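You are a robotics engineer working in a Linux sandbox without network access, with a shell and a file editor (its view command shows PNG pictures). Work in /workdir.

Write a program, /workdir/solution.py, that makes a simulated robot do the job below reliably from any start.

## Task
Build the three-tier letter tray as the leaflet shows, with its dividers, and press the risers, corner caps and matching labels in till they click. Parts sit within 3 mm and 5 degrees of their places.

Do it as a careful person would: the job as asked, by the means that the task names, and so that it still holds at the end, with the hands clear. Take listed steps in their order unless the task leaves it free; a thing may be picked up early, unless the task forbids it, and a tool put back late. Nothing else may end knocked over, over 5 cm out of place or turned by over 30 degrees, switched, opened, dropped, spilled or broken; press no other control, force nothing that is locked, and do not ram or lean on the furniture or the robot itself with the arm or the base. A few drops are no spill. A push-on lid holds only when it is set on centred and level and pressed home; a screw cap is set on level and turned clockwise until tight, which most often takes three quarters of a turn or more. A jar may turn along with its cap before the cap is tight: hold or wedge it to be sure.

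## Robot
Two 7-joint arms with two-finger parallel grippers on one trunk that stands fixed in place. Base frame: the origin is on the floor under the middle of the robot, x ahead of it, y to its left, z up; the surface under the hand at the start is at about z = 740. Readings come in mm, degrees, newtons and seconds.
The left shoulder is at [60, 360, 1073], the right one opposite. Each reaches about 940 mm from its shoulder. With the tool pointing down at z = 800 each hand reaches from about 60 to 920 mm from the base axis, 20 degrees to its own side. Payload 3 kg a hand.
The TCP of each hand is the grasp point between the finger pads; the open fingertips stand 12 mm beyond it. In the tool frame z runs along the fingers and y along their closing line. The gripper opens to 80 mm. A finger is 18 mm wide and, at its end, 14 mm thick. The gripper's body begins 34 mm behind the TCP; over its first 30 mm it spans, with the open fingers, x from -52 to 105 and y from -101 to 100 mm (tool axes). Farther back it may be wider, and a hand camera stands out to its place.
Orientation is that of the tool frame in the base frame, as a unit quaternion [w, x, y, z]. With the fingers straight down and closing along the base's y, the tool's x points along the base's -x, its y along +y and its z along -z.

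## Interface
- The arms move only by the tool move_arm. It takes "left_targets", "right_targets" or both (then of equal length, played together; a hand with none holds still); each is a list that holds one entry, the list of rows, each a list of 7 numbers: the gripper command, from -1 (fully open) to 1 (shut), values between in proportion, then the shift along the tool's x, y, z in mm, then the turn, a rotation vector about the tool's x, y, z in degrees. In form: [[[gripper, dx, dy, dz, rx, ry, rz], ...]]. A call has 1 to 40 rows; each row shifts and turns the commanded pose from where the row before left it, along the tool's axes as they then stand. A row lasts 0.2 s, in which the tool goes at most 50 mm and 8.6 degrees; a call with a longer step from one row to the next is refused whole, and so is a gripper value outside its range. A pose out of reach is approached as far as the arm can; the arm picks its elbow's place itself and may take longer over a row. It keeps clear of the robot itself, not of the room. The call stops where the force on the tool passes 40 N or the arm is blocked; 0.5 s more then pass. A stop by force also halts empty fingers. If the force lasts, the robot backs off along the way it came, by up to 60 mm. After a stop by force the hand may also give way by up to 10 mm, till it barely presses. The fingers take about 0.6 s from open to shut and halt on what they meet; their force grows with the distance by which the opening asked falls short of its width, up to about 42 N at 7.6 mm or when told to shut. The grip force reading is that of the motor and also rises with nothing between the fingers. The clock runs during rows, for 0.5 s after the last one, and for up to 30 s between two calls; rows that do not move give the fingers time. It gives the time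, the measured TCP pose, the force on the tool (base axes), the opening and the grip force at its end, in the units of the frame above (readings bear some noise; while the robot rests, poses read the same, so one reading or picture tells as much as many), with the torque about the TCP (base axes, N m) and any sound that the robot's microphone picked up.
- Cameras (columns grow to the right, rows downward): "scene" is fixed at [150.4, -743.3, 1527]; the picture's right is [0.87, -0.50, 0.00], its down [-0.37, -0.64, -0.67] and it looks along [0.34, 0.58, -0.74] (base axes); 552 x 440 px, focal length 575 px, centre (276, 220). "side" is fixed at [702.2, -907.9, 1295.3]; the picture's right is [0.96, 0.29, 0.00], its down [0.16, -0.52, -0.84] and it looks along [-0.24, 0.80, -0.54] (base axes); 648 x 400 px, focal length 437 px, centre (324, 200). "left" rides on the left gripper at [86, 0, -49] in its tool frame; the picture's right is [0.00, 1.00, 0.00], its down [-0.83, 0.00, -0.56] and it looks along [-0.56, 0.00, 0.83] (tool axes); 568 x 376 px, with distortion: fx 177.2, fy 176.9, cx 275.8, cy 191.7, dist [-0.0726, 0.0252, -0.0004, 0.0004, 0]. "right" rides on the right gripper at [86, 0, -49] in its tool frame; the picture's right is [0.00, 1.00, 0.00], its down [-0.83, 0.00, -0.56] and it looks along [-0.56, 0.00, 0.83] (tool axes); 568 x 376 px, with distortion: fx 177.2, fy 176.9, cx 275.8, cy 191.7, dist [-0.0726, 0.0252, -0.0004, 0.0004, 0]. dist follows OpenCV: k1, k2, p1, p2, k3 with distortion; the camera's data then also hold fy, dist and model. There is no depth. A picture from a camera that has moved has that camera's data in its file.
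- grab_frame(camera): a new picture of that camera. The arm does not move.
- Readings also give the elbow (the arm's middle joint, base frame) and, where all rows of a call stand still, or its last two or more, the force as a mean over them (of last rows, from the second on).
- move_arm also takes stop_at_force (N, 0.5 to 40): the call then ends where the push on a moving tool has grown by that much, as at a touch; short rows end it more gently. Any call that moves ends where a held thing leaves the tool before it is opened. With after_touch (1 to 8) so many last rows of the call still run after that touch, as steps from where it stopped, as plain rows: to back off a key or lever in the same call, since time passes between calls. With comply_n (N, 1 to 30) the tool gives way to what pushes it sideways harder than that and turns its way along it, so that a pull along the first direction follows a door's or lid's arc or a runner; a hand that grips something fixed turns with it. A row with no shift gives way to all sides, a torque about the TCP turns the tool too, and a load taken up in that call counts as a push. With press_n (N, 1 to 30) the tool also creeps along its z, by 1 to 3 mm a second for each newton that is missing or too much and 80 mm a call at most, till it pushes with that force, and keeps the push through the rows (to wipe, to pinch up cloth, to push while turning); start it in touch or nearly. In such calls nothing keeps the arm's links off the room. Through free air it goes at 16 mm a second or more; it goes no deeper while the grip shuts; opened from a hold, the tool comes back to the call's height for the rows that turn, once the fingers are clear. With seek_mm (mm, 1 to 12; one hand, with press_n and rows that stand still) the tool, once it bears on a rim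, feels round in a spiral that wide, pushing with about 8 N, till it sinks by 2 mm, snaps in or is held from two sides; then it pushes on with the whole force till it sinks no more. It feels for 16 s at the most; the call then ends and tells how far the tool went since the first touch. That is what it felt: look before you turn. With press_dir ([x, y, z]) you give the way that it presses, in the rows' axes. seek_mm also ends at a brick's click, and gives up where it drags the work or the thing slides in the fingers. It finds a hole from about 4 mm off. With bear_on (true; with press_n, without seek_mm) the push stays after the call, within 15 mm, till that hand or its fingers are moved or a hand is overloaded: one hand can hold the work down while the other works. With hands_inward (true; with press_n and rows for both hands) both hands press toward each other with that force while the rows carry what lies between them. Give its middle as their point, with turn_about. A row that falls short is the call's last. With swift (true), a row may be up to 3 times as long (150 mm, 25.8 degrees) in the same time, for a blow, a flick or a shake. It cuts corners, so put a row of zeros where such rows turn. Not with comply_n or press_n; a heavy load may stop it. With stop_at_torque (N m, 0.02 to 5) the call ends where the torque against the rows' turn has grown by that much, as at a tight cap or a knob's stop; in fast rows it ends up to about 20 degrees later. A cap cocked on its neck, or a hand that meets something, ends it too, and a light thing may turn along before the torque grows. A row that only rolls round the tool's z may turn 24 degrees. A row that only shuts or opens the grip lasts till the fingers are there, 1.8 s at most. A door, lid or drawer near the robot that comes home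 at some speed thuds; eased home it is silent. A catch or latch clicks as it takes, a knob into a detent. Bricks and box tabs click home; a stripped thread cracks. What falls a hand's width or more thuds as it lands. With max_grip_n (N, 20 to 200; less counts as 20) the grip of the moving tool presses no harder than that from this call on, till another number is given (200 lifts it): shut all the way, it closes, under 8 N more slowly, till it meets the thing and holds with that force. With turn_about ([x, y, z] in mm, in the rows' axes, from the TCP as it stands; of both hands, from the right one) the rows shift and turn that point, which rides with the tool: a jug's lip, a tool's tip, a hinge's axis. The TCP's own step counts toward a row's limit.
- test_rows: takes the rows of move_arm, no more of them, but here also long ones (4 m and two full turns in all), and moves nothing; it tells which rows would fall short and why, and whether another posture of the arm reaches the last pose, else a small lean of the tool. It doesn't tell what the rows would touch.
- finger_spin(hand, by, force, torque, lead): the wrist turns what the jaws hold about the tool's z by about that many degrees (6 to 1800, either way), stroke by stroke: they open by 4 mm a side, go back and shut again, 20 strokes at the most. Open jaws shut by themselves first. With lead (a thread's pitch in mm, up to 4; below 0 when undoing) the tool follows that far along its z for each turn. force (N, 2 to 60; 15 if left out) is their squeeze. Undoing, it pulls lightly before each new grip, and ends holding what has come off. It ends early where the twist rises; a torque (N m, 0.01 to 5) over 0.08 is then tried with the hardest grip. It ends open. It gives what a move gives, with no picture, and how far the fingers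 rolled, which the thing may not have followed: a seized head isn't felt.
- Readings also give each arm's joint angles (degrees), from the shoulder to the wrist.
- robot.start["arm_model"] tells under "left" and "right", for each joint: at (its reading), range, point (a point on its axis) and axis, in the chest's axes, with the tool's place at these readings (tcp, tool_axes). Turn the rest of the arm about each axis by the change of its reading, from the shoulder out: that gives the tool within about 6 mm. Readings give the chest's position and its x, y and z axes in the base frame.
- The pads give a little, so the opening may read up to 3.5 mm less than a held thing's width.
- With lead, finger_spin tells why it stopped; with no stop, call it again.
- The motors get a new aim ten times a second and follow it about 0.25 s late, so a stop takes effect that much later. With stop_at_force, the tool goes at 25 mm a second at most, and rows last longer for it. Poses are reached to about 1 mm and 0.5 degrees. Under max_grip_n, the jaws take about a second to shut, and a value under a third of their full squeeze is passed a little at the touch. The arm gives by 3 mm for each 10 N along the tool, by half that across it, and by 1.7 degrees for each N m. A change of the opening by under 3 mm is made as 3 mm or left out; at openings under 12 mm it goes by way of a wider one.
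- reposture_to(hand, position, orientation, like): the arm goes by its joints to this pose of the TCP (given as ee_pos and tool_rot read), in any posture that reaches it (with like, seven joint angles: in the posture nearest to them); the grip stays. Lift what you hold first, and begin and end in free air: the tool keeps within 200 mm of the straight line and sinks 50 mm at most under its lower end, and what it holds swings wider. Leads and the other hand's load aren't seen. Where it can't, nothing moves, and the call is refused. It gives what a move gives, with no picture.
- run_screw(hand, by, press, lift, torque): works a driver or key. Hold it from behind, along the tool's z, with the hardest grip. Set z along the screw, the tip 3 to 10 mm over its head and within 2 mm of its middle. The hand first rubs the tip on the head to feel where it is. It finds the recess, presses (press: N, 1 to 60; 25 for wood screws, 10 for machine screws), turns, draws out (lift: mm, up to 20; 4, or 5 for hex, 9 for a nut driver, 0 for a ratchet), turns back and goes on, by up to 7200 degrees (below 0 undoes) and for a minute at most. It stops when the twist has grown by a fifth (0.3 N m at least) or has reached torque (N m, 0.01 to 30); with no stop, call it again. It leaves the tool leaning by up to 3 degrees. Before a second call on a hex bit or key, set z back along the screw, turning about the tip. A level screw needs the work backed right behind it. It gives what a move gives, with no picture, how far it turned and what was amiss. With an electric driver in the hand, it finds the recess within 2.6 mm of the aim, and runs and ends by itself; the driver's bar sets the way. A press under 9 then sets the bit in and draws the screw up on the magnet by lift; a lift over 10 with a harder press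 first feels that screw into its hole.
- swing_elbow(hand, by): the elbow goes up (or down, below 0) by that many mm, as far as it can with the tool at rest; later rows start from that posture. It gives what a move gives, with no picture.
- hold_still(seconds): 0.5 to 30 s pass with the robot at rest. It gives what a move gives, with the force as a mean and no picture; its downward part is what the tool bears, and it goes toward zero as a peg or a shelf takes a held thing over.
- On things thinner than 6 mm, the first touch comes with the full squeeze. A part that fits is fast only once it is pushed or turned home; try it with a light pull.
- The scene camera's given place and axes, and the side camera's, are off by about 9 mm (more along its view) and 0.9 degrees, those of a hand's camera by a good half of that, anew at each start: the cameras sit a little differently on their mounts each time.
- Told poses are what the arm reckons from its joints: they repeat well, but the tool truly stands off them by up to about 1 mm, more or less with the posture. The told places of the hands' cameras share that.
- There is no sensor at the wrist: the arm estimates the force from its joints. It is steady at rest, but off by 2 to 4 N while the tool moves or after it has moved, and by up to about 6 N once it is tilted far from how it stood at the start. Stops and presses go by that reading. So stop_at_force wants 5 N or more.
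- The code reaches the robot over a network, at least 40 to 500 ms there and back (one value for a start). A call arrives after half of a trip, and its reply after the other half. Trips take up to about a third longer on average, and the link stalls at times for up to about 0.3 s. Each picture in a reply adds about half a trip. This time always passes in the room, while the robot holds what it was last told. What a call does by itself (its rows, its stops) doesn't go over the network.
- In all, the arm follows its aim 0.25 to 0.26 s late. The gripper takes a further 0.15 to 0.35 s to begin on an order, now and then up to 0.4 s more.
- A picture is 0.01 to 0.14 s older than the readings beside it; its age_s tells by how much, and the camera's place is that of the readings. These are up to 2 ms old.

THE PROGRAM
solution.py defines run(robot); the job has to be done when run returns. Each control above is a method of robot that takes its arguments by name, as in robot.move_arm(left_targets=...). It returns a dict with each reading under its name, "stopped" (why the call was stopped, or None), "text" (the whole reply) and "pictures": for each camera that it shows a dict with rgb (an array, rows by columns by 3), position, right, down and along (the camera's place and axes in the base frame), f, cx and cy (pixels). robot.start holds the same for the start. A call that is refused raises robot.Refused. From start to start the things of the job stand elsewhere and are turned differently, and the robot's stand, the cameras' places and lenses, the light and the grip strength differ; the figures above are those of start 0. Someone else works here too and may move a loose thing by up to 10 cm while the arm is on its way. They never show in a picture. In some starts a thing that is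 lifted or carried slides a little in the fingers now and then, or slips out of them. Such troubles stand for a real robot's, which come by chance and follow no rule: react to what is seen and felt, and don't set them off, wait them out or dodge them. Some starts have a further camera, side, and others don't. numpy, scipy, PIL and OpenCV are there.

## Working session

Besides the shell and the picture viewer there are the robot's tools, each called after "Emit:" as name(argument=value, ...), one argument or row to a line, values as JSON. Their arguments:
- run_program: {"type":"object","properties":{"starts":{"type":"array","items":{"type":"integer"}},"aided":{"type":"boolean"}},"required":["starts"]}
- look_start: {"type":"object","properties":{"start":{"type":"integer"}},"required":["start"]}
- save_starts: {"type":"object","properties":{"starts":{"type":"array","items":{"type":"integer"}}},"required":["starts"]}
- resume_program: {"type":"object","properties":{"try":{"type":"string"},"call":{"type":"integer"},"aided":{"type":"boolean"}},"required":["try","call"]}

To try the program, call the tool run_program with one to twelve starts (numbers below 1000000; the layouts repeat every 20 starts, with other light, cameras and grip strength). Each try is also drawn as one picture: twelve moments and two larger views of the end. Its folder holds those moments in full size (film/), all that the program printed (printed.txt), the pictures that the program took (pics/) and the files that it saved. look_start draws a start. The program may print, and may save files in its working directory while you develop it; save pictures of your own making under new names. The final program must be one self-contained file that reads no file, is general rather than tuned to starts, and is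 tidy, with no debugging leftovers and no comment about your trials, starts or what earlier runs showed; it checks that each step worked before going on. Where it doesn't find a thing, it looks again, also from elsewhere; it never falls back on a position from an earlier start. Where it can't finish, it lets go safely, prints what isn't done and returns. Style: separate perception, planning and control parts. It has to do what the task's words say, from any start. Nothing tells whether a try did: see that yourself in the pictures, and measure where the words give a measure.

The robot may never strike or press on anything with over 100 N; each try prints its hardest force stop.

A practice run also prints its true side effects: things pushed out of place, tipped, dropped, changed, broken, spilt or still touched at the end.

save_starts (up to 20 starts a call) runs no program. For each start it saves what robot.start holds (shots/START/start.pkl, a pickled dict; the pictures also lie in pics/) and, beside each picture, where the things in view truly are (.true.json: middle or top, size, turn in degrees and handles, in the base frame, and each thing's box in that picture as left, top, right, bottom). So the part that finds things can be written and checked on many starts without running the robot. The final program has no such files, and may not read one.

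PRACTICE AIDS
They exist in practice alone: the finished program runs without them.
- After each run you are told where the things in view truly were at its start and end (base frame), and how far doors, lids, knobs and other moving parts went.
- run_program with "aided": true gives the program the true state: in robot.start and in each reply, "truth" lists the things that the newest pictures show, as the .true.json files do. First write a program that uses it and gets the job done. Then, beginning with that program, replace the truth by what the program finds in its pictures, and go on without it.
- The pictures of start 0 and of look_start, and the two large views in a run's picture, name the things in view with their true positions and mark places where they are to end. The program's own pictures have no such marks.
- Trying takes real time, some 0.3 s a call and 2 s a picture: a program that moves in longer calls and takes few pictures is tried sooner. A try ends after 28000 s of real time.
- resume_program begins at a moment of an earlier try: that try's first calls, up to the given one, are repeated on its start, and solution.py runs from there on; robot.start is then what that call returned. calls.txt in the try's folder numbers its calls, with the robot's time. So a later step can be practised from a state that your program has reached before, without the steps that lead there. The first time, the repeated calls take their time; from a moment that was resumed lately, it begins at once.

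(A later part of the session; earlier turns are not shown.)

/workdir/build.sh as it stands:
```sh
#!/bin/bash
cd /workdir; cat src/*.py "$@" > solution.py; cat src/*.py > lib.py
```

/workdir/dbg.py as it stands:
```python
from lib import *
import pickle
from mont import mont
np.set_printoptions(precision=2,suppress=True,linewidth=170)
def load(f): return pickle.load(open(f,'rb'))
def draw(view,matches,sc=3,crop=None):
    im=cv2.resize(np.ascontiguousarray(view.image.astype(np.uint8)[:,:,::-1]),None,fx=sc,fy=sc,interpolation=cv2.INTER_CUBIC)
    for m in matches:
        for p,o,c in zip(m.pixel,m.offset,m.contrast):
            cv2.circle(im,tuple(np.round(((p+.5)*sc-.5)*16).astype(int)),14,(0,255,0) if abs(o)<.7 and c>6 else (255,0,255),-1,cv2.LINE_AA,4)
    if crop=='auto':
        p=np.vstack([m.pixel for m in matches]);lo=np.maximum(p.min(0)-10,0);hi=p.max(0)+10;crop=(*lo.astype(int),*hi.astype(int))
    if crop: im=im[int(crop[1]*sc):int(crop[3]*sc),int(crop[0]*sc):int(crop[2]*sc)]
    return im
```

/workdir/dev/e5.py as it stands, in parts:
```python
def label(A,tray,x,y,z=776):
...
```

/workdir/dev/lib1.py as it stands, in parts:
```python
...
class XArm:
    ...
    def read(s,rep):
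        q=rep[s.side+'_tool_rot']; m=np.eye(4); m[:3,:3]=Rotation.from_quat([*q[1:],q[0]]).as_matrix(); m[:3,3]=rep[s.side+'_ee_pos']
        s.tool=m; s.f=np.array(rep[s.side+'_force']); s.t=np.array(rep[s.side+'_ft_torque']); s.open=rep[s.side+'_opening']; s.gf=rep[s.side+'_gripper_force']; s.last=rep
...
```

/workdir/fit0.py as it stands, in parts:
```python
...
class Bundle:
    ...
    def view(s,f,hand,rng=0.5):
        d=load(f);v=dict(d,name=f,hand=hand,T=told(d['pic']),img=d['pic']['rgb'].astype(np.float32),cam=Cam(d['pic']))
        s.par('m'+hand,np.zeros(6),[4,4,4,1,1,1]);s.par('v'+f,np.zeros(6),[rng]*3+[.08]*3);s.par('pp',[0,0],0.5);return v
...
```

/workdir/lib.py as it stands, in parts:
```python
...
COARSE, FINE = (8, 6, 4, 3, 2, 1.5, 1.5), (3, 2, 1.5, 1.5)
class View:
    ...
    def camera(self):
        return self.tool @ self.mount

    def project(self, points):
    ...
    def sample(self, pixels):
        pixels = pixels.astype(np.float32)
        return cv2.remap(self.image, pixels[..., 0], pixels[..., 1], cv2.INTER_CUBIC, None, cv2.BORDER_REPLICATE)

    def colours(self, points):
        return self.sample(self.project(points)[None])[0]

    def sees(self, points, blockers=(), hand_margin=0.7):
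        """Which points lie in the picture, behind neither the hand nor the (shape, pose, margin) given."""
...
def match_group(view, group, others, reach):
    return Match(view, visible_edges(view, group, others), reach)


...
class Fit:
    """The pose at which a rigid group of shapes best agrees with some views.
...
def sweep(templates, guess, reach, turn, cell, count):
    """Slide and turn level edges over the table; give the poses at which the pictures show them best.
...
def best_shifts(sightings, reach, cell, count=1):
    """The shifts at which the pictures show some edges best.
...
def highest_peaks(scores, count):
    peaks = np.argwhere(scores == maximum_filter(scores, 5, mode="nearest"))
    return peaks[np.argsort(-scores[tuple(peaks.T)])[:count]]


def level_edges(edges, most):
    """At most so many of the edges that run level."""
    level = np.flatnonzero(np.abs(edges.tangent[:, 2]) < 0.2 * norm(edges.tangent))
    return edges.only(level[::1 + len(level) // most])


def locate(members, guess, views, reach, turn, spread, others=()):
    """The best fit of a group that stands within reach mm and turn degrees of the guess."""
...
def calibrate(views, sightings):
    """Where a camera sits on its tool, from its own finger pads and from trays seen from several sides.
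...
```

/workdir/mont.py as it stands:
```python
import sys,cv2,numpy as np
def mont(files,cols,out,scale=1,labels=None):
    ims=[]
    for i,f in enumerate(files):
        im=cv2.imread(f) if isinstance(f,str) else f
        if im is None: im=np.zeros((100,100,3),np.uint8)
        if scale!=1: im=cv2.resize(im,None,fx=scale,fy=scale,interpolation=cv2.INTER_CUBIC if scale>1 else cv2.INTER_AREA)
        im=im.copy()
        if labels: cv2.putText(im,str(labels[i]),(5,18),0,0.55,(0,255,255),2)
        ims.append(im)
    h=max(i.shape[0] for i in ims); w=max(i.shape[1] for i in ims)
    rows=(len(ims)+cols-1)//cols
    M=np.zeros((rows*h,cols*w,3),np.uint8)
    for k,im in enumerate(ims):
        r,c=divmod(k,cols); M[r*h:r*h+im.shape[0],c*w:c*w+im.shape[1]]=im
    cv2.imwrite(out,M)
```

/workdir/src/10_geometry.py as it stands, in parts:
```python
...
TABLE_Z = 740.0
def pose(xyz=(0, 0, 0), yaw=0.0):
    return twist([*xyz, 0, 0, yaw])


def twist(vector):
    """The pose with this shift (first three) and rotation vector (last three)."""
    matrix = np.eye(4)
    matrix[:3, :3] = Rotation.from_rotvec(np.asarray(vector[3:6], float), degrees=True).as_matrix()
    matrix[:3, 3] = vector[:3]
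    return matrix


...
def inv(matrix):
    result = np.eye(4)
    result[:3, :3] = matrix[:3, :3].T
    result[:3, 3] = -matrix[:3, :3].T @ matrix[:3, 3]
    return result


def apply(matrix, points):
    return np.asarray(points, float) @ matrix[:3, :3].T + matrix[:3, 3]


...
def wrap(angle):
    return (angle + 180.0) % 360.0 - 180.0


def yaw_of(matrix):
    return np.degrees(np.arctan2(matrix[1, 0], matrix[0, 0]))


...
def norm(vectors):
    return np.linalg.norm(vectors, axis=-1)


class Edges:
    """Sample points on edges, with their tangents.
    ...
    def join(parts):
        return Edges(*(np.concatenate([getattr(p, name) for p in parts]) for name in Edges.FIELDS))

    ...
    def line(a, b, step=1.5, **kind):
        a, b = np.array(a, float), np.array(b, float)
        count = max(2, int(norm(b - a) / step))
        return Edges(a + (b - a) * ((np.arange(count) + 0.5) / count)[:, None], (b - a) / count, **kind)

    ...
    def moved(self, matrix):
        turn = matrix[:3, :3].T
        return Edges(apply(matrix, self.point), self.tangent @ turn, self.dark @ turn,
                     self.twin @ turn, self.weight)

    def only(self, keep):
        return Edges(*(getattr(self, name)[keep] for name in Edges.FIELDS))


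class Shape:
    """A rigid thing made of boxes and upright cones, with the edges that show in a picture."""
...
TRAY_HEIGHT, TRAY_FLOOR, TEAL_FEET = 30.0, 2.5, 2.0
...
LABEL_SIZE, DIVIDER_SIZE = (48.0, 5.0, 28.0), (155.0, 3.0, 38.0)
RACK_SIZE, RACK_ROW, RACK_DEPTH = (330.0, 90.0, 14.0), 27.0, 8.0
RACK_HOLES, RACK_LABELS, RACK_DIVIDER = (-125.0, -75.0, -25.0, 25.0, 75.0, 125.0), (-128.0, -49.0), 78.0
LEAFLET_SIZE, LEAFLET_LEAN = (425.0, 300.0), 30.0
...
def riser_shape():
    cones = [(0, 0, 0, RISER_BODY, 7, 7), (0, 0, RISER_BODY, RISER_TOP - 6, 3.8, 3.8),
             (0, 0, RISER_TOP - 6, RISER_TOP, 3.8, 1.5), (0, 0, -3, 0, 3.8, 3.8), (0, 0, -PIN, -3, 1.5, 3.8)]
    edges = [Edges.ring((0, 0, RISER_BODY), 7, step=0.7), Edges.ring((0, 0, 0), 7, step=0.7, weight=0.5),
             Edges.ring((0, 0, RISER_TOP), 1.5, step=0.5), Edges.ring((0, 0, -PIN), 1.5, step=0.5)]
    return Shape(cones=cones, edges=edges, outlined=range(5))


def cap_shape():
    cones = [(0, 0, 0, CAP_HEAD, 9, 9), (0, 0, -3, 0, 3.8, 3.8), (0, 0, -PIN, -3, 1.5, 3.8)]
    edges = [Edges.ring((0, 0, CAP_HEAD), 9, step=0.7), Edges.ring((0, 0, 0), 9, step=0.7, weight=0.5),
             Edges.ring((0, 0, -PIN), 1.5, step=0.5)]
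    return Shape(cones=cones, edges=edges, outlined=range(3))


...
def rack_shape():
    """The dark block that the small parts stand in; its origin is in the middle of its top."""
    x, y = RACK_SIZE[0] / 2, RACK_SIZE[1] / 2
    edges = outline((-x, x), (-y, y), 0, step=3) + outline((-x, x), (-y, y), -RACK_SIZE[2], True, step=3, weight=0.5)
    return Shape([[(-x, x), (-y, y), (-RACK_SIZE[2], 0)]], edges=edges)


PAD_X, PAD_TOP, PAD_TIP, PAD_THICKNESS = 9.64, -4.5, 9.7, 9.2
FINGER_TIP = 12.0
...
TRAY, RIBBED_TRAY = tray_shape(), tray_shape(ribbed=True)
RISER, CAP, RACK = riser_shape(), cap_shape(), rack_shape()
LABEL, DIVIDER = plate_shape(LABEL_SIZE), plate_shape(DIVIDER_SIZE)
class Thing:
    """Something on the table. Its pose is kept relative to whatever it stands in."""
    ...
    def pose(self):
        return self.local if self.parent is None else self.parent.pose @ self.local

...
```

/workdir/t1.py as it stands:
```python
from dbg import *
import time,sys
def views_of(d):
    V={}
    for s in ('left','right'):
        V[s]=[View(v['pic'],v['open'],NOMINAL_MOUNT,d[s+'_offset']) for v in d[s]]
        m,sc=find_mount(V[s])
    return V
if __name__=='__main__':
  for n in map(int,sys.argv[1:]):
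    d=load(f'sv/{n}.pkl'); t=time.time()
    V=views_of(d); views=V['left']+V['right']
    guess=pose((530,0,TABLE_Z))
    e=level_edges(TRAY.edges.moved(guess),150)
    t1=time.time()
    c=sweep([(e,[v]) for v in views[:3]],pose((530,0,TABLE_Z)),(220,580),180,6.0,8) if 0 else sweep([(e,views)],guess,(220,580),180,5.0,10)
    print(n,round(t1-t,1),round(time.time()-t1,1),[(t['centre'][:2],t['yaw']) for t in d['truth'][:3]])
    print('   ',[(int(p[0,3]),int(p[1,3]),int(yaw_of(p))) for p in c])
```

View /workdir/v/a.png

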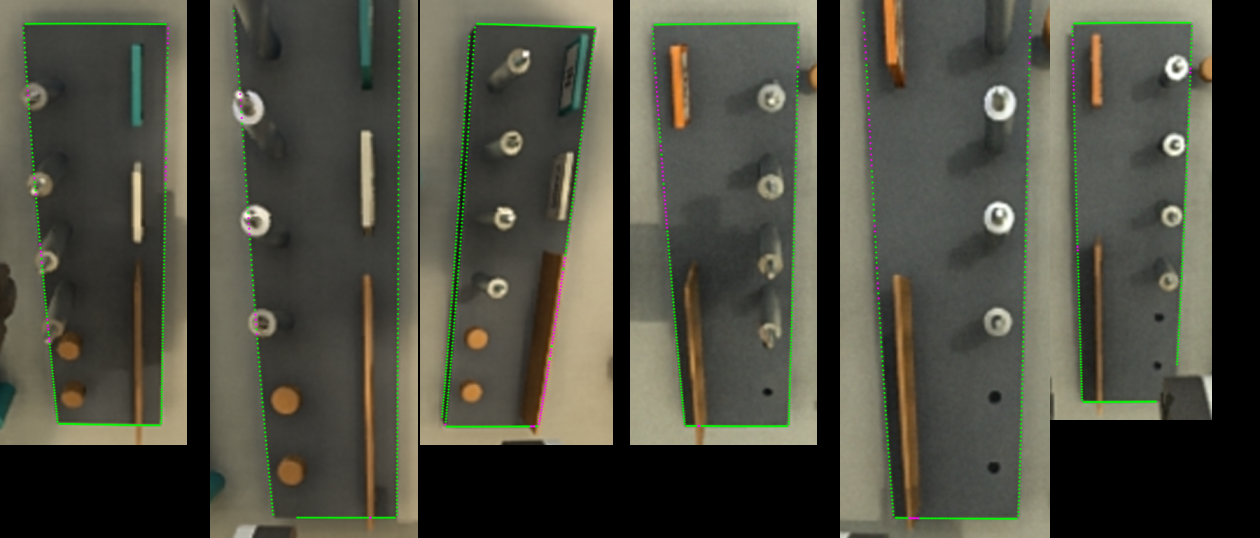

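```bash
cd /workdir && cat > src/30_scene.py <<'EOF'


COLOURS = ("teal", "orange", "cream")
TABLE_MIDDLE, TABLE_REACH = (520.0, 0.0), (250.0, 600.0)
STANDING = (5, 5, 0.7, 0.15, 0.15, 2)      # how far the guess for a thing that stands level may be off
SELF = np.eye(4)


class Scene:
    """What is known of the things on the table."""

    def __init__(self):
        self.things = []

    def add(self, name, shape, local, parent=None):
        self.things.append(Thing(name, shape, local, parent))
        return self.things[-1]

    def all(self, name):
        return [thing for thing in self.things if thing.name.endswith(name)]

    def __getitem__(self, name):
        return self.all(name)[0]

    def family(self, thing):
        """A thing with all that stands in it."""
        return [thing] + [t for child in self.things if child.parent is thing for t in self.family(child)]

    def members(self, thing):
        return [(t.shape, inv(thing.pose) @ t.pose) for t in self.family(thing)]

    def apart_from(self, *things):
        return [(t.shape, t.pose) for t in self.things if t not in things]


def best_views(views, shape, where, count):
    """The views that show most of a shape from closest by."""
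    points = apply(where, shape.skin[::1 + len(shape.skin) // 40])
    merits = [view.sees(points).mean() ** 2 / norm(view.camera[:3, 3] - points.mean(0)) for view in views]
    return [views[i] for i in np.argsort(merits)[::-1][:count] if merits[i] > 0]


def colour_at(views, points):
    return np.median(np.vstack([view.colours(points) for view in views]), axis=0)


def warmth(rgb):
    """How much redder than blue a colour is, on a log scale that brightness does not change."""
    return np.log((np.maximum(rgb[..., 0], 0) + 8) / (np.maximum(rgb[..., 2], 0) + 8))


def colour_name(rgb):
    return "teal" if rgb[0] < 0.75 * rgb[1] else "orange" if warmth(rgb) > 0.8 else "cream"


def search_table(shape, z, turn, views, count):
    """Fits of a shape that stands anywhere on the table, each with its views, best first and no two alike."""
    guess = pose((*TABLE_MIDDLE, z))
    top = shape.edges.only(shape.edges.point[:, 2] > -1)
    found = []
    for place in sweep([(level_edges(top.moved(guess), 150), views)], guess, TABLE_REACH, turn, 5.0, count):
        near = best_views(views, shape, place, 3)
        if near:
            found.append((locate([(shape, SELF)], place, near, 10, 4, (5, 5, 1.5, 0.15, 0.15, 2)), near))
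    found.sort(key=lambda entry: -entry[0].merit)
    return [(fit, near) for i, (fit, near) in enumerate(found)
            if fit.score > 0.5 and all(norm(fit.pose[:2, 3] - f.pose[:2, 3]) > 170 for f, _ in found[:i])]


def find_trays(scene, views):
    for fit, near in search_table(TRAY, TABLE_Z, 180, views, 10):
        floor = apply(fit.pose, [(x, y, TRAY_FLOOR) for x in (-40, 0, 40) for y in (-60, 0, 60)])
        colour = colour_name(colour_at(near, floor))
        if not scene.all(colour + " tray"):
            place = pose((*fit.pose[:2, 3], TABLE_Z + TEAL_FEET * (colour == "teal")), yaw_of(fit.pose))
            scene.add(colour + " tray", RIBBED_TRAY if colour == "cream" else TRAY, place)


def find_racks(scene, views):
    for fit, near in search_table(RACK, TABLE_Z + RACK_SIZE[2], 90, views, 8):
        place = pose((*fit.pose[:2, 3], TABLE_Z + RACK_SIZE[2]), yaw_of(fit.pose))
        known = scene.all("tray") + scene.all("rack")
        if len(scene.all("rack")) < 2 and all(norm(t.pose[:2, 3] - place[:2, 3]) > 120 for t in known):
            scene.add("rack", RACK, place)
EOF
./build.sh
cat > t5.py <<'EOF'
from t1 import *
def base(n):
    d=load(f'sv/{n}.pkl')
    V=views_of(d); views=V['left']+V['right']
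    sc=Scene(); find_trays(sc,views); find_racks(sc,views)
    for s in V:
        si=[]
        for th in sc.things:
            vs=[v for v in V[s] if v.sees(apply(th.pose,th.shape.skin[::20])).mean()>0.6 and norm(v.camera[:3,3]-th.pose[:3,3])<450]
            if len(vs)>1: si.append((th,vs))
        calibrate(V[s],si)
    for th in sc.things:
        th.fit=locate([(th.shape,SELF)],th.pose,best_views(views,th.shape,th.pose,3),8,3,STANDING); th.pose=th.fit.pose
    return d,V,views,sc
if __name__=='__main__':
  for n in map(int,sys.argv[1:]):
    t=time.time(); d,V,views,sc=base(n)
    T={t['name'].split()[0]:t for t in d['truth'][:3]}
    o=[]
    for th in sc.all('tray'):
        tr=T[th.name.split()[0]]; c=apply(th.pose,(0,-6,0))
        o.append(f"{th.name[:2]} {c[0]-tr['centre'][0]:.1f} {c[1]-tr['centre'][1]:.1f} {th.pose[2,3]-740:.1f} {wrap(yaw_of(th.pose)-90-tr['yaw']):.1f} s{th.fit.score:.2f}")
    R=np.array([t['centre'][:2] for t in d['truth'] if 'riser' in t['name']])
    for th in sc.all('rack'):
        P=apply(th.pose,[(x,y,0) for x in RACK_HOLES for y in (-27,27)])[:,:2]
        D=P[:,None]-R[None]; k=norm(D)<10
        o.append(f"rk {D[k].mean(0).round(1)} s{th.fit.score:.2f}")
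    print(n,' | '.join(o),round(time.time()-t))
    for v in views: v.__dict__.pop('edginess',None)
    pickle.dump((d,V,views,sc),open(f'sv/base{n}.pkl','wb'))
EOF
python t5.py 0 1 2 3 4 > /tmp/a & python t5.py 5 6 7 8 9 10 > /tmp/b; wait; cat /tmp/a /tmp/b
```

```text
0 cr -0.1 0.9 -0.0 -89.8 s0.97 | or 0.3 0.4 0.7 -89.5 s0.88 | te -1.2 0.1 1.5 -90.0 s0.82 | rk [-0.2  0.9] s0.90 | rk [-0.3 -0.3] s0.90 15
1 cr -1.0 -0.3 -0.4 -90.2 s0.96 | or -1.4 -0.5 0.1 -89.9 s0.80 | rk [-0.5 -0.5] s0.88 | rk [-1.3 -0.2] s0.91 11
2 or -0.3 0.2 0.1 -89.6 s0.94 | cr 0.0 -0.8 -0.4 -90.2 s0.92 | te -1.0 -0.0 2.1 -90.0 s0.81 | rk [ 0.3 -0.6] s0.96 | rk [0.8 0.2] s0.84 9
3 cr 0.7 0.2 -0.3 -90.0 s0.95 | or -1.1 -1.0 0.6 -89.8 s0.84 | te -1.6 -0.7 1.9 -90.1 s0.88 | rk [-0.6 -0.2] s0.96 | rk [-0.7 -0.1] s0.89 10
4 cr -0.5 -0.1 0.3 -90.3 s0.88 | or -0.9 0.2 -0.5 -89.6 s0.70 | te -1.1 0.6 1.5 -90.0 s0.68 | rk [-0.   0.1] s0.88 | rk [-0.3  0.8] s0.81 10
5 cr -1.1 -0.0 -0.0 -89.7 s0.92 | or 0.4 -1.0 -0.7 -90.4 s0.84 | te -1.6 0.1 1.6 -90.0 s0.83 | rk [-0.6  0.1] s0.97 | rk [-0.3  0.2] s0.86 15
6 cr 0.1 0.6 -0.3 -89.9 s0.97 | or -0.2 -0.1 -0.0 -90.3 s0.91 | te -1.4 0.4 2.1 -89.7 s0.83 | rk [-1.   0.1] s0.90 | rk [-0.2  1.3] s0.90 12
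7 cr 0.4 1.3 -0.5 -90.1 s0.95 | or 0.4 -0.5 0.0 -90.3 s0.87 | te -1.3 0.8 2.3 -90.3 s0.88 | rk [-0.5  1. ] s0.90 | rk [-0.4  0.2] s0.90 11
8 cr 0.1 1.5 -0.4 -90.4 s0.95 | or 0.3 -0.5 -1.0 -90.3 s0.89 | te -1.3 0.0 1.1 -89.9 s0.76 | rk [-0.2 -0.5] s0.92 | rk [-0.6  1.2] s0.69 10
9 or -0.5 0.6 0.2 -90.0 s0.93 | cr -0.4 0.2 -0.3 -89.9 s0.97 | te -2.2 1.2 2.4 -89.9 s0.81 | rk [-0.   0.3] s0.86 | rk [-1.3  1.1] s0.87 10
10 cr -0.9 -0.5 0.1 -89.6 s0.95 | or -1.6 -0.5 -0.1 -90.1 s0.90 | te -1.5 0.3 2.1 -90.5 s0.88 | rk [-1.3 -0.2] s0.98 | rk [-0.4  0.3] s0.89 10
```

```bash
cd /workdir && cat > t6.py <<'EOF'
from dbg import *
import sys,time
for n in range(11):
    d,V,views,sc=load(f'sv/base{n}.pkl')
    out=[]
    for rack in sc.all('rack'):
        near=best_views(views,RACK,rack.pose,4)
        res=[]
        for turn in (0,180):
            for row in (-27,27):
                p=rack.pose@pose(yaw=turn)
                g=[(RISER,p@pose((x,row,0))) for x in RACK_HOLES[:4]]+[(DIVIDER,p@pose((RACK_DIVIDER,-row,-RACK_DEPTH)))]
                ms=[match_group(v,g,[(RACK,p)],2) for v in near]
                res.append((sum(m.agreeing for m in ms)/sum(m.share.sum() for m in ms),turn,row))
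        res.sort(reverse=True); _,turn,row=res[0]
        p=rack.pose@pose(yaw=turn)
        cols=[]
        for x in RACK_LABELS:
            w=p@pose((x,-row,-RACK_DEPTH))
            vs=best_views(near,LABEL,w,2)
            c=colour_at(vs,apply(w,[(u,0,28) for u in range(-20,21,5)]))
            bg=colour_at(vs,apply(p,[(x+u,0,0) for u in range(-20,21,5)]))
            ms=[match_group(v,[(LABEL,w)],[(RACK,p)],2) for v in vs]
            cols.append((colour_name(c),c.round(),round(float(norm(c-bg)/norm(bg)),2),round(sum(m.agreeing for m in ms)/sum(m.share.sum() for m in ms),2)))
        print(n,int(p[1,3]),np.array([r[0] for r in res]),turn,row,*[' '.join(map(str,c)) for c in cols],sep=' ')
EOF
python t6.py
```

```text
0 150 [0.68 0.41 0.15 0.15] 0 -27 teal [ 68. 132. 116.] 0.92 0.94 cream [197. 184. 149.] 1.99 0.81
0 -210 [0.88 0.28 0.19 0.16] 0 27 orange [226. 143.  74.] 1.0 0.91 cream [82. 85. 81.] 0.04 0.04
1 -160 [0.81 0.32 0.14 0.09] 0 27 orange [190. 115.  57.] 1.2 0.95 cream [66. 67. 65.] 0.07 0.0
1 199 [0.63 0.31 0.13 0.1 ] 0 -27 teal [ 54. 102.  95.] 0.53 0.81 cream [186. 173. 143.] 1.78 0.89
2 246 [0.84 0.34 0.18 0.15] 0 -27 teal [ 99. 152. 130.] 0.83 0.86 cream [253. 235. 190.] 2.08 0.86
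2 -109 [0.85 0.36 0.27 0.17] 0 27 orange [223. 137.  77.] 1.08 0.81 cream [89. 89. 84.] 0.12 0.03
3 144 [0.76 0.41 0.17 0.14] 0 -27 teal [ 54. 114. 102.] 0.65 0.84 cream [189. 179. 142.] 2.03 0.59
3 -199 [0.89 0.29 0.17 0.11] 0 27 orange [190. 117.  53.] 1.23 0.97 cream [65. 66. 64.] 0.07 0.01
4 231 [0.71 0.26 0.12 0.09] 0 -27 teal [ 89. 132. 116.] 0.85 0.94 cream [223. 213. 174.] 1.5 0.9
4 -109 [0.74 0.31 0.22 0.16] 0 27 orange [234. 159.  97.] 0.99 0.93 cream [93. 92. 87.] 0.06 0.0
5 183 [0.76 0.32 0.13 0.08] 0 -27 teal [41. 84. 74.] 0.78 0.83 cream [181. 159. 125.] 2.36 0.91
5 -159 [0.79 0.36 0.13 0.11] 0 27 orange [191. 115.  63.] 1.03 0.97 cream [70. 71. 71.] 0.03 0.0
6 202 [0.81 0.29 0.13 0.09] 0 -27 teal [ 67. 123. 110.] 0.66 0.95 cream [248. 239. 197.] 2.14 0.9
6 -158 [0.82 0.34 0.16 0.09] 0 27 orange [203. 130.  65.] 1.15 0.97 cream [76. 78. 74.] 0.08 0.01
7 -209 [0.81 0.31 0.21 0.16] 0 27 orange [241. 144.  67.] 1.23 0.95 cream [88. 87. 83.] 0.11 0.09
7 150 [0.82 0.48 0.23 0.22] 0 -27 teal [ 45. 100.  87.] 0.53 0.89 cream [215. 192. 155.] 2.04 0.85
8 249 [0.8  0.31 0.21 0.18] 0 -27 teal [106. 151. 131.] 1.05 0.89 cream [239. 229. 185.] 1.84 0.87
8 -108 [0.68 0.3  0.28 0.22] 0 27 orange [210. 138.  80.] 1.18 0.7 cream [76. 76. 70.] 0.05 0.1
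9 138 [0.76 0.4  0.15 0.13] 0 -27 teal [ 60. 116. 108.] 0.65 0.88 cream [189. 184. 154.] 2.05 0.81
9 -208 [0.72 0.22 0.17 0.11] 0 27 orange [243. 149.  69.] 1.1 0.96 cream [89. 92. 87.] 0.03 0.0
10 199 [0.77 0.3  0.13 0.12] 0 -27 teal [ 65. 111.  93.] 0.71 0.97 cream [234. 223. 172.] 2.42 0.93
10 -159 [0.84 0.42 0.17 0.13] 0 27 orange [235. 146.  73.] 1.13 0.97 cream [85. 86. 78.] 0.05 0.02
```

```bash
cd /workdir && python - <<'EOF'
from dbg import *
ims=[]
for n in (0,3,5,8,9,10):
    d,V,views,sc=load(f'sv/base{n}.pkl')
    s=load(f'shots/{n}/start.pkl')
    a=s['pictures']['scene']['rgb'][:220,:330,::-1]
    b=V['left'][2].image[200:,120:450,::-1].astype(np.uint8)
    ims.append(np.vstack([a,b]))
mont(ims,3,'v/a.png',1.6)
EOF
```

```text
(no output)
```

View /workdir/v/a.png

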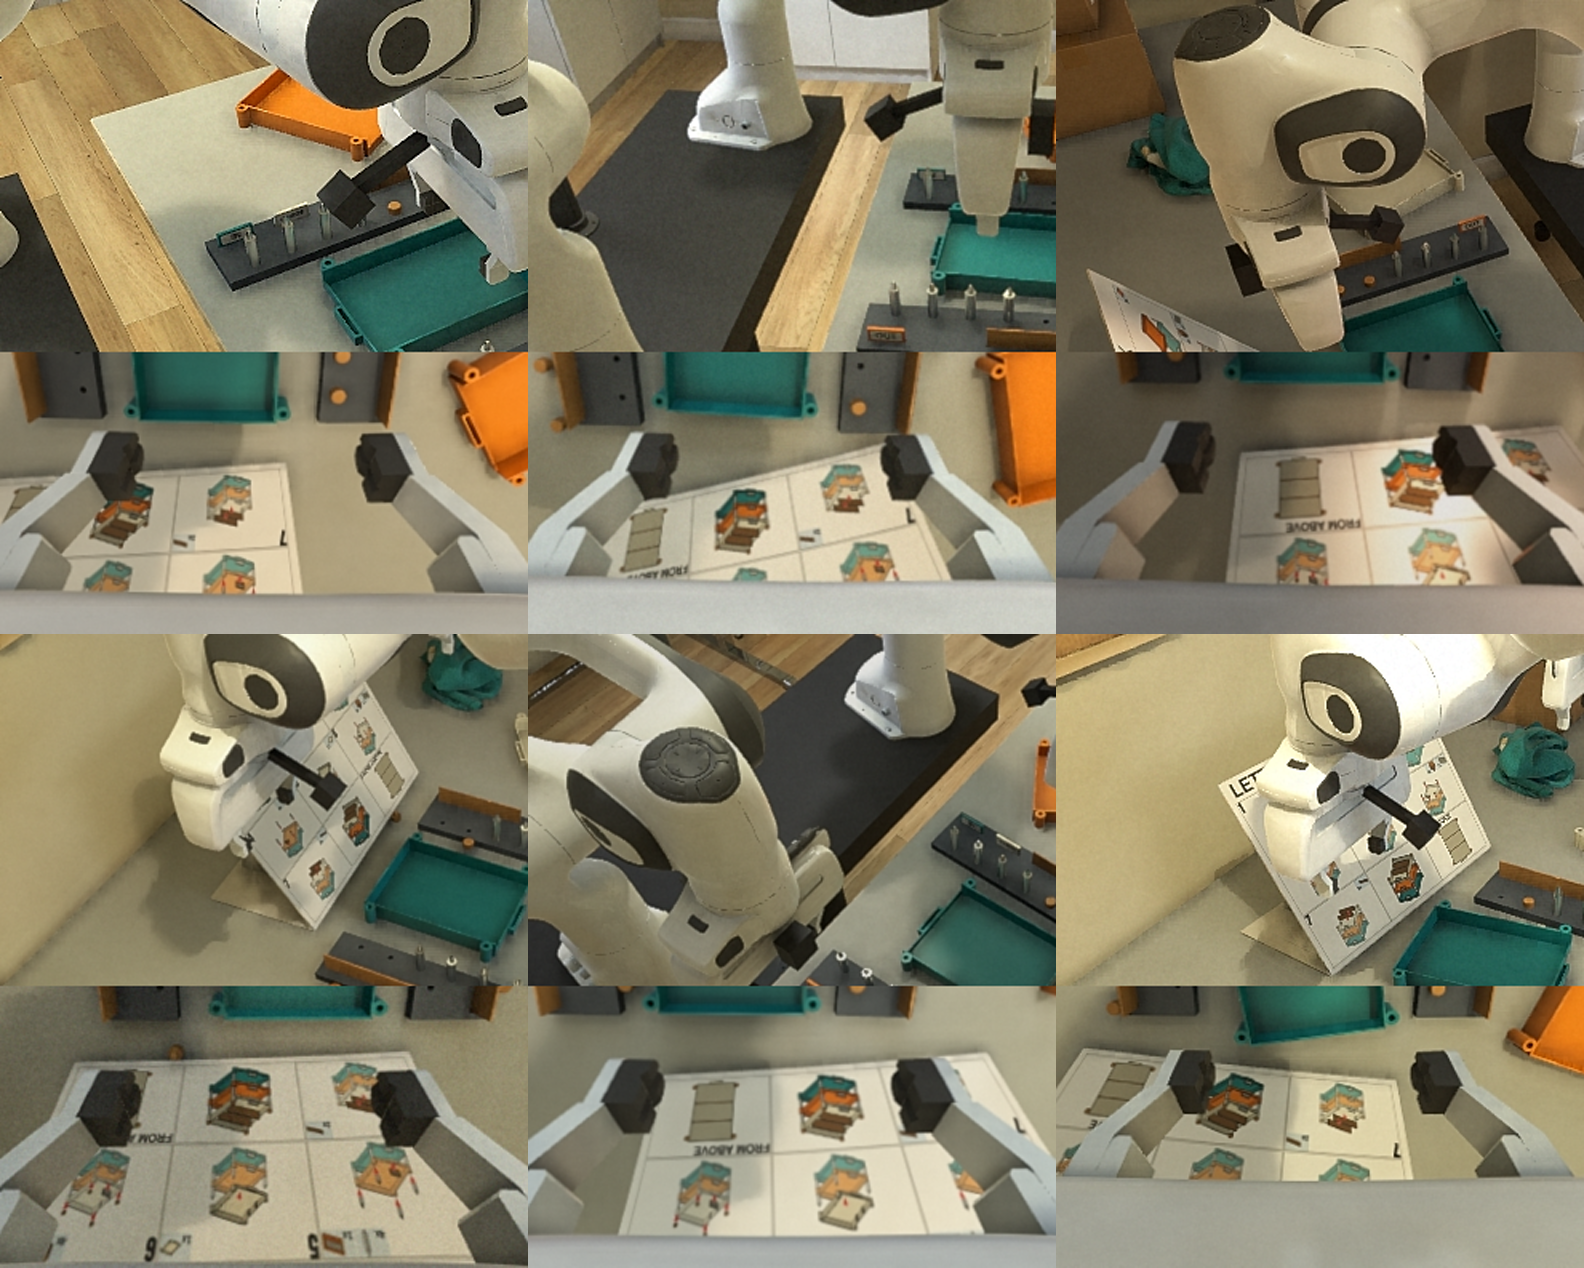

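```bash
cd /workdir && python - <<'EOF'
s=open('src/10_geometry.py').read()
s=s.replace('''PAD_X, PAD_TOP''','''def leaflet_shape():
    """The board on its stand, with z up the board from the middle of its lower edge and x into it."""
    y, top = LEAFLET_SIZE[0] / 2, LEAFLET_SIZE[1]
    edges = [Edges.line((0, -y, 1), (0, y, 1), 5, dark=(0, 0, -1))]
    edges += [Edges.line((0, s * y, 0), (0, s * y, top), 5, dark=(0, s, 0)) for s in (-1, 1)]
    return Shape([[(0, 40), (-y, y), (0, top)]], edges=edges)


PAD_X, PAD_TOP''',1)
s=s.replace('RISER, CAP, RACK = riser_shape(), cap_shape(), rack_shape()','RISER, CAP, RACK, LEAFLET = riser_shape(), cap_shape(), rack_shape(), leaflet_shape()')
open('src/10_geometry.py','w').write(s)
EOF
./build.sh
cat > t7.py <<'EOF'
from dbg import *
import sys,time
ims=[]
for n in range(11):
    d,V,views,sc=load(f'sv/base{n}.pkl'); t=time.time()
    mid=np.mean([r.pose[:3,3] for r in sc.all('rack')],0)
    guess=pose((mid[0]+260,mid[1],740))@twist([0,0,0,0,30,0])
    near=best_views(views,LEAFLET,guess,6)
    fits=[]
    e=LEAFLET.edges.only(LEAFLET.edges.point[:,2]<2).moved(guess)
    for p in sweep([(e,near)],guess,(90,220),30,4.0,6):
        for sh in best_shifts([(v,LEAFLET.edges.only(slice(85,None,3)).moved(p),p) for v in near],(0,200,0),3,2):
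            fits.append(Fit([(LEAFLET,SELF)],p@pose(sh),near,(10,10,1,.1,2,2),COARSE))
    fits.sort(key=lambda f:-f.merit); f=fits[0]
    print(n,f.pose[:3,3].round(),Rotation.from_matrix(f.pose[:3,:3]).as_euler('ZYX',degrees=True).round(1),np.array([g.score for g in fits[:5]]),round(time.time()-t,1))
    if n in (0,3,5,8): ims+=[draw(v,[m],1) for v,m in list(zip(near,f.matches))[:3]]
mont(ims,3,'v/a.png')
EOF
python t7.py
```

```text
0 [ 753. -142.  742.] [ 6.3 30.5  0.4] [1.   0.61 0.42 0.42 0.42] 1.2
1 [688.  66. 741.] [12.1 30.3 -0.8] [0.93 0.93 0.63 0.63 0.37] 1.2
2 [692.  67. 742.] [ 2.9 30.4 -0.7] [0.97 0.9  0.71 0.67 0.26] 1.5
3 [757. -35. 743.] [17.4 30.6  0.4] [0.87 0.87 0.87 0.87 0.87] 1.5
4 [684. 146. 742.] [-4.  29.7 -0.5] [1.   0.99 0.99 0.53 0.52] 1.5
5 [699. 140. 737.] [ 3.4 30.7 -1.9] [0.88 0.87 0.64 0.64 0.34] 1.4
6 [713. 134. 742.] [-11.3  29.6  -0.5] [0.98 0.69 0.34 0.34 0.33] 1.8
7 [670. -61. 743.] [ 9.6 29.5  0.5] [0.94 0.94 0.94 0.94 0.94] 1.9
8 [669.   3. 743.] [ 3.1 30.   0.7] [0.91 0.9  0.88 0.88 0.75] 1.8
9 [686.  81. 742.] [ 4.1 29.6 -0.4] [0.94 0.67 0.36 0.35 0.34] 1.8
10 [689. -68. 741.] [-5.  30.3  0.7] [0.98 0.64 0.35 0.35 0.35] 1.8
```

View /workdir/v/a.png

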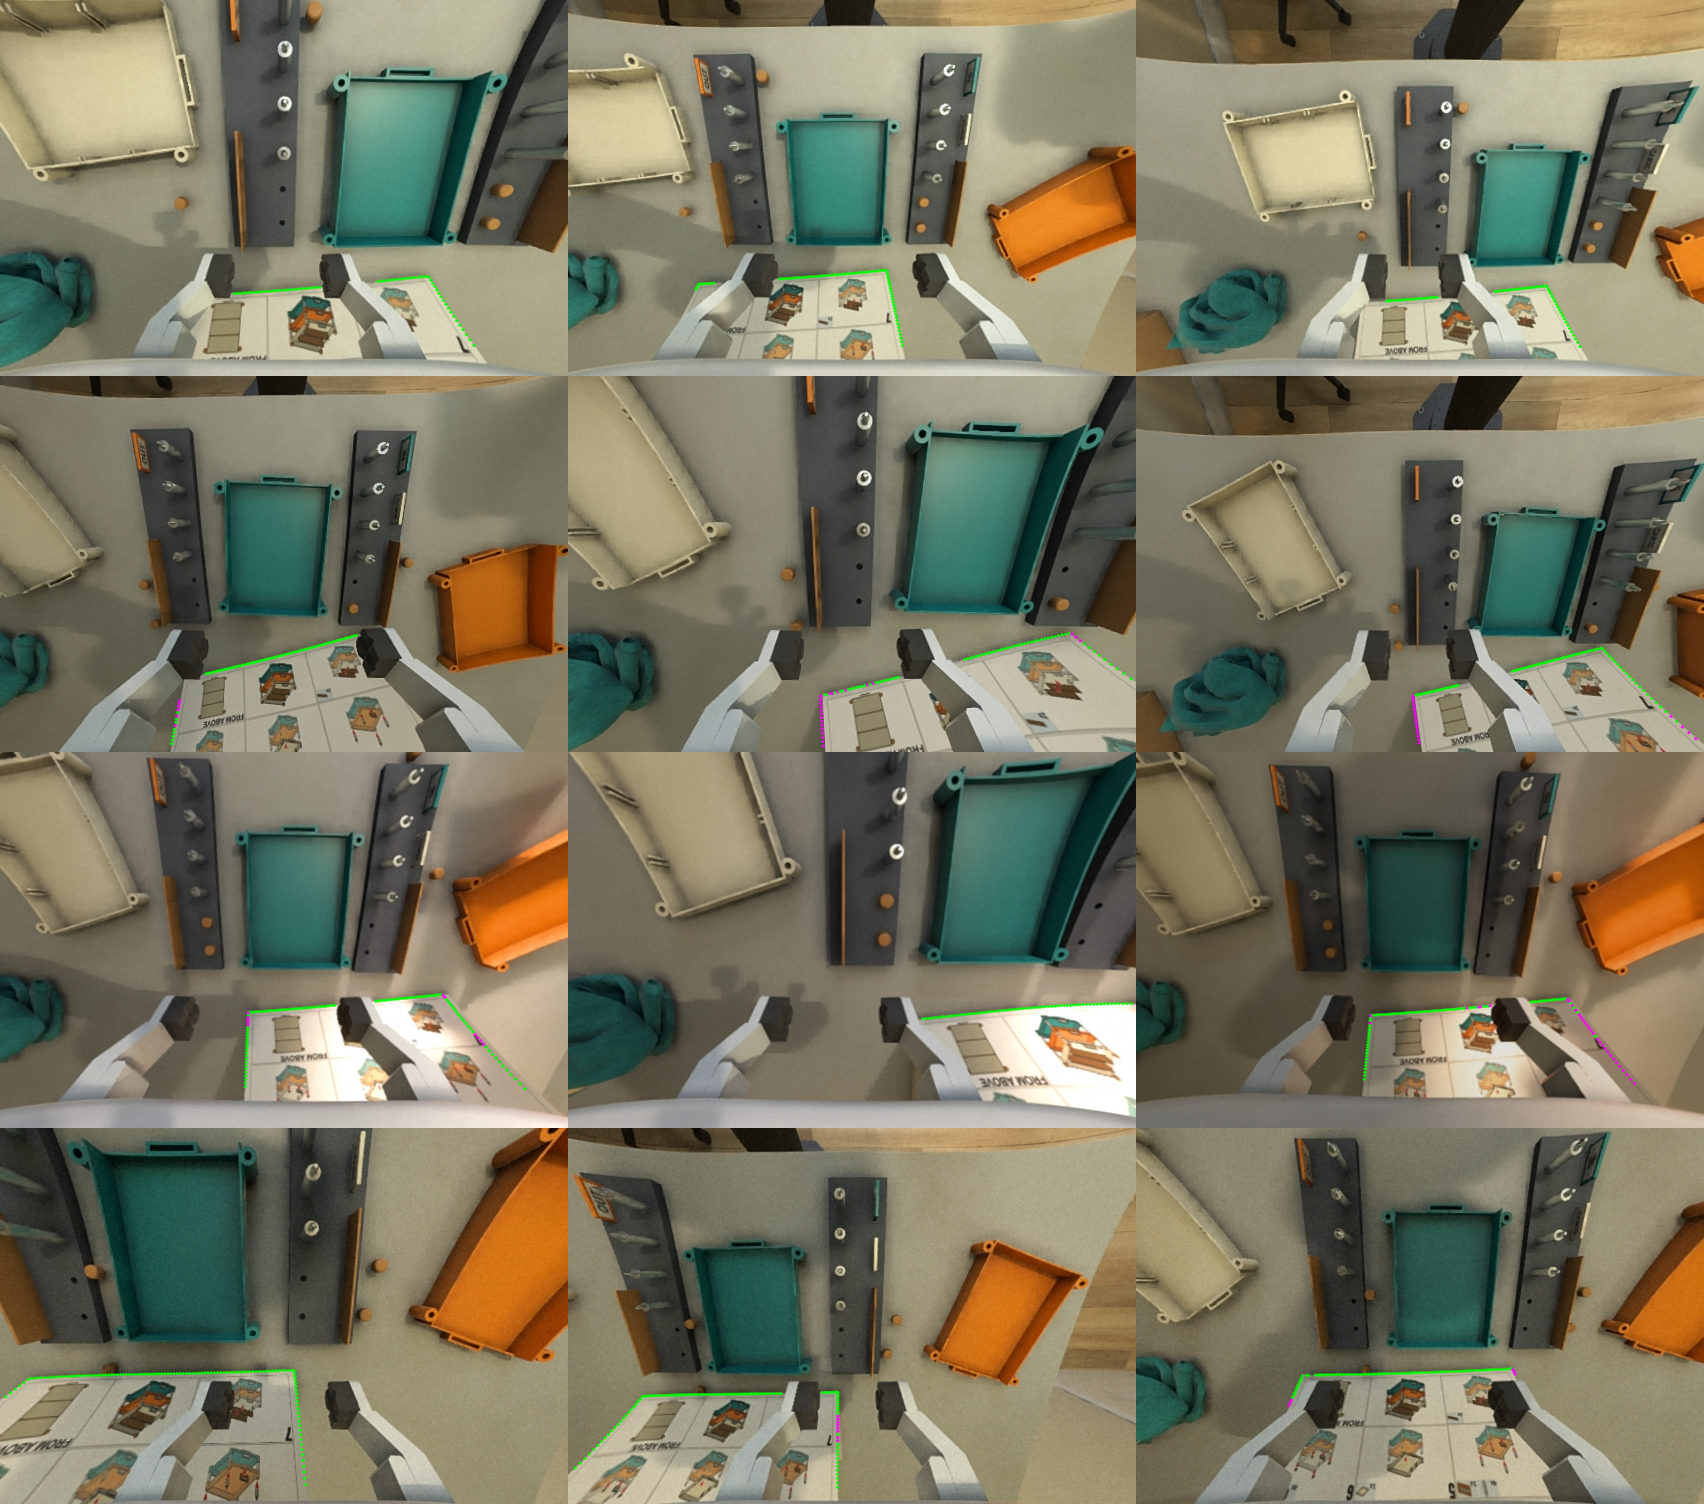

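```bash
cd /workdir && cat >> src/30_scene.py <<'EOF'


def agreement(views, group, others=()):
    """The share of a group's visible edges that the views confirm."""
    matches = [match_group(view, group, others, 2) for view in views]
    return sum(m.agreeing for m in matches) / max(sum(m.share.sum() for m in matches), 5.0)


def find_rack_contents(scene, rack, views):
    """Tell which way round a rack stands, and which of its seats hold a riser, a divider or a label."""
    near = best_views(views, RACK, rack.pose, 4)

    def seats(row):
        return ([("riser", RISER, pose((x, row, 0))) for x in RACK_HOLES[:4]]
                + [("divider", DIVIDER, pose((RACK_DIVIDER, -row, -RACK_DEPTH)))]
                + [("label", LABEL, pose((x, -row, -RACK_DEPTH))) for x in RACK_LABELS])

    if len(scene.family(rack)) == 1:
        ways = itertools.product((rack.pose, rack.pose @ pose(yaw=180)), (-RACK_ROW, RACK_ROW))
        rack.pose, rack.row = max(ways, key=lambda way: agreement(
            near, [(shape, way[0] @ seat) for _, shape, seat in seats(way[1])], [(RACK, way[0])]))
    for name, shape, seat in seats(rack.row):
        where = rack.pose @ seat
        close = best_views(near, shape, where, 2)
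        if (all(norm(t.local[:3, 3] - seat[:3, 3]) > 10 for t in scene.family(rack)[1:])
                and agreement(close, [(shape, where)], [(RACK, rack.pose)]) > 0.35):
            if shape is LABEL:
                top = apply(where, [(x, 0, LABEL_SIZE[2]) for x in range(-20, 21, 5)])
                name = colour_name(colour_at(close, top)) + " label"
            scene.add(name, shape, seat, rack)


def find_leaflet(scene, views):
    middle = np.mean([rack.pose[:2, 3] for rack in scene.all("rack")], axis=0)
    guess = pose((middle[0] + 260, middle[1], TABLE_Z)) @ twist([0, 0, 0, 0, LEAFLET_LEAN, 0])
    near = best_views(views, LEAFLET, guess, 6)
    low = LEAFLET.edges.point[:, 2] < 2
    sides = LEAFLET.edges.only(np.flatnonzero(~low)[::3])
    fits = [Fit([(LEAFLET, SELF)], place @ pose(shift), near, (10, 10, 1, 0.1, 1, 2), COARSE)
            for place in sweep([(LEAFLET.edges.only(low).moved(guess), near)], guess, (110, 240), 35, 4.0, 6)
            for shift in best_shifts([(view, sides.moved(place), place) for view in near], (0, 200, 0), 3.0, 2)]
    best = max(fits, key=lambda fit: fit.merit)
    if best.score > 0.6:
        scene.add("leaflet", LEAFLET, best.pose)


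def masked_mean(values, mask, radii, cell):
    """The mean of the unmasked values in a ring about each cell, and the share of the ring that is unmasked."""
    reach = int(radii[1] / cell)
    distance = cell * np.hypot(*np.mgrid[-reach:reach + 1, -reach:reach + 1])
    ring = ((distance >= radii[0]) & (distance <= radii[1])).astype(np.float32)
    share, total = (cv2.filter2D(a.astype(np.float32), -1, ring / ring.sum()) for a in (mask, values * mask))
    return total / np.maximum(share, 1e-3), share


def brown_spots(views, blockers, middle, reach, count, cell=2.0):
    """Places that the views show as a small spot of warmer colour than what is around it, clearest first."""
    xs, ys = (np.arange(m - r, m + r + 1, cell) for m, r in zip(middle, np.broadcast_to(reach, 2)))
    grid = np.stack(np.meshgrid(xs, ys, [TABLE_Z + 19], indexing="ij"), -1)[:, :, 0]
    total, weight = np.zeros(grid.shape[:2]), np.full(grid.shape[:2], 0.02)
    for view in views:
        distance = norm(grid - view.camera[:3, 3])
        seen = distance < 520
        seen[seen] = view.sees(grid[seen], blockers, hand_margin=3)
        warm = np.minimum(warmth(view.sample(view.project(grid))), 1.2)
        inner, inner_share = masked_mean(warm, seen, (0, 6.5), cell)
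        outer, outer_share = masked_mean(warm, seen, (14, 20), cell)
        trust = (inner_share > 0.7) * (outer_share > 0.3) * (250 / distance) ** 4
        total += trust * (inner - outer)
        weight += trust
    contrast = total / weight
    peaks = highest_peaks(contrast * (contrast == maximum_filter(contrast, int(16 / cell))), count)
    return [(grid[tuple(peak)], contrast[tuple(peak)]) for peak in peaks]
EOF
./build.sh
cat > t8.py <<'EOF'
from t5 import *
for n in map(int,sys.argv[1:]):
    d,V,views,sc=load(f'sv/base{n}.pkl'); t=time.time()
    sc2=Scene()
    for th in sc.things: sc2.add(th.name,RACK if th.name=='rack' else TRAY,th.pose)
    sc=sc2
    find_trays(sc,views)
    for r in sc.all('rack'): find_rack_contents(sc,r,views)
    find_leaflet(sc,views)
    t1=time.time()
    bl=[(th.shape,th.pose,2.0) for th in sc.things if th.shape is not RACK and th.shape is not RISER]
    S=brown_spots(views,bl,(500,0),(270,560),7)
    from collections import Counter
    print(n,len(sc.things),d['truth'][-1]['centre'],round(t1-t),round(time.time()-t1))
    ims=[];o=[]
    for p,c in S:
        g=pose((p[0],p[1],748)); vs=best_views(views,CAP,g,3)
        f=locate([(CAP,SELF)],g,vs,6,0,(3,3,4,.1,.1,.1),[(th.shape,th.pose) for th in sc.things])
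        o.append(f'{f.pose[:3,3].round().astype(int)} {c:.2f} s{f.score:.2f}')
        px=vs[0].project(p).astype(int); x0,y0=np.maximum(px-20,0)
        ims.append(draw(vs[0],[],4,(x0,y0,x0+40,y0+40)))
    print('    ',' | '.join(o))
    mont(ims,7,f'v/c{n}.png')
EOF
python t8.py 0 1 2 3 4 > /tmp/a & python t8.py 5 6 7 8 9 10 > /tmp/b; wait; cat /tmp/a /tmp/b; python -c "
from mont import mont
mont([f'v/c{n}.png' for n in range(11)],1,'v/a.png',0.8)"
```

```text
0 19 [575.0, 123.0, 756.0] 7 9
     [575 124 754] 0.83 s0.94 | [625 124 752] 0.82 s0.89 | [ 596 -329  747] 0.67 s0.96 | [ 368 -149  748] 0.64 s0.82 | [489 423 747] 0.61 s0.38 | [589 292 752] 0.43 s0.41 | [593 274 744] 0.42 s0.61
1 19 [445.0, 278.0, 749.0] 5 6
     [573 173 753] 0.83 s0.93 | [ 320 -223  747] 0.75 s0.86 | [514 -80 740] 0.67 s0.88 | [444 278 747] 0.65 s0.74 | [349 381 748] 0.57 s0.32 | [485 346 749] 0.46 s0.24 | [448 364 749] 0.45 s0.27
2 19 [527.0, 215.0, 756.0] 4 7
     [527 214 752] 0.89 s0.69 | [576 211 754] 0.85 s0.87 | [428 -51 746] 0.73 s0.72 | [ 631 -156  747] 0.72 s0.93 | [398 502 751] 0.60 s0.45 | [462 325 748] 0.45 s0.62 | [604 366 749] 0.38 s0.27
3 19 [552.0, 211.0, 749.0] 5 9
     [635 116 753] 0.81 s0.90 | [ 590 -269  746] 0.72 s0.96 | [552 210 745] 0.69 s0.80 | [ 671 -264  746] 0.66 s0.93 | [702 501 750] 0.64 s0.41 | [606 285 749] 0.49 s0.33 | [650 164 751] 0.43 s0.27
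4 19 [524.0, 325.0, 749.0] 6 9
     [582 207 753] 0.80 s0.98 | [575 -82 753] 0.80 s0.92 | [524 -82 753] 0.79 s0.82 | [524 325 748] 0.61 s0.70 | [589 355 746] 0.56 s0.34 | [490 371 746] 0.46 s0.31 | [448 371 743] 0.46 s0.32
5 19 [440.0, 257.0, 749.0] 6 9
     [274 183 747] 0.87 s0.71 | [ 525 -132  752] 0.86 s0.87 | [ 575 -133  753] 0.84 s0.94 | [439 257 746] 0.76 s0.81 | [470 315 744] 0.40 s0.37 | [355 463 746] 0.39 s0.35 | [457 306 748] 0.34 s0.45
6 19 [454.0, 285.0, 749.0] 5 7
     [ 543 -214  746] 0.73 s0.83 | [ 634 -224  746] 0.68 s0.93 | [563 145 743] 0.67 s0.70 | [453 285 747] 0.67 s0.80 | [495 351 749] 0.58 s0.43 | [622 462 749] 0.52 s0.33 | [482 337 744] 0.51 s0.50
7 19 [525.0, 123.0, 756.0] 4 8
     [524 123 752] 0.87 s0.80 | [ 525 -182  752] 0.85 s0.92 | [574 123 753] 0.84 s0.86 | [ 574 -182  753] 0.84 s0.85 | [634 244 744] 0.56 s0.52 | [690 409 750] 0.37 s0.56 | [461 339 745] 0.35 s0.50
8 19 [508.0, 322.0, 749.0] 5 6
     [514 -54 748] 0.74 s0.70 | [573 309 746] 0.67 s0.83 | [508 322 746] 0.65 s0.78 | [567 379 744] 0.59 s0.44 | [659 -72 742] 0.53 s0.77 | [383 443 752] 0.47 s0.46 | [556 397 746] 0.45 s0.39
9 19 [524.0, 109.0, 756.0] 7 10
     [524 109 753] 0.87 s0.96 | [ 524 -182  752] 0.84 s0.76 | [574 107 753] 0.83 s0.90 | [ 575 -150  746] 0.74 s0.71 | [577 342 745] 0.60 s0.49 | [574 364 746] 0.40 s0.31 | [558 415 751] 0.38 s0.38
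10 19 [507.0, 255.0, 749.0] 6 4
     [ 525 -132  752] 0.84 s0.85 | [574 173 753] 0.83 s0.97 | [506 255 747] 0.72 s0.84 | [ 606 -215  746] 0.69 s0.83 | [644 296 743] 0.58 s0.52 | [604 317 744] 0.46 s0.29 | [589 328 739] 0.46 s0.34
```

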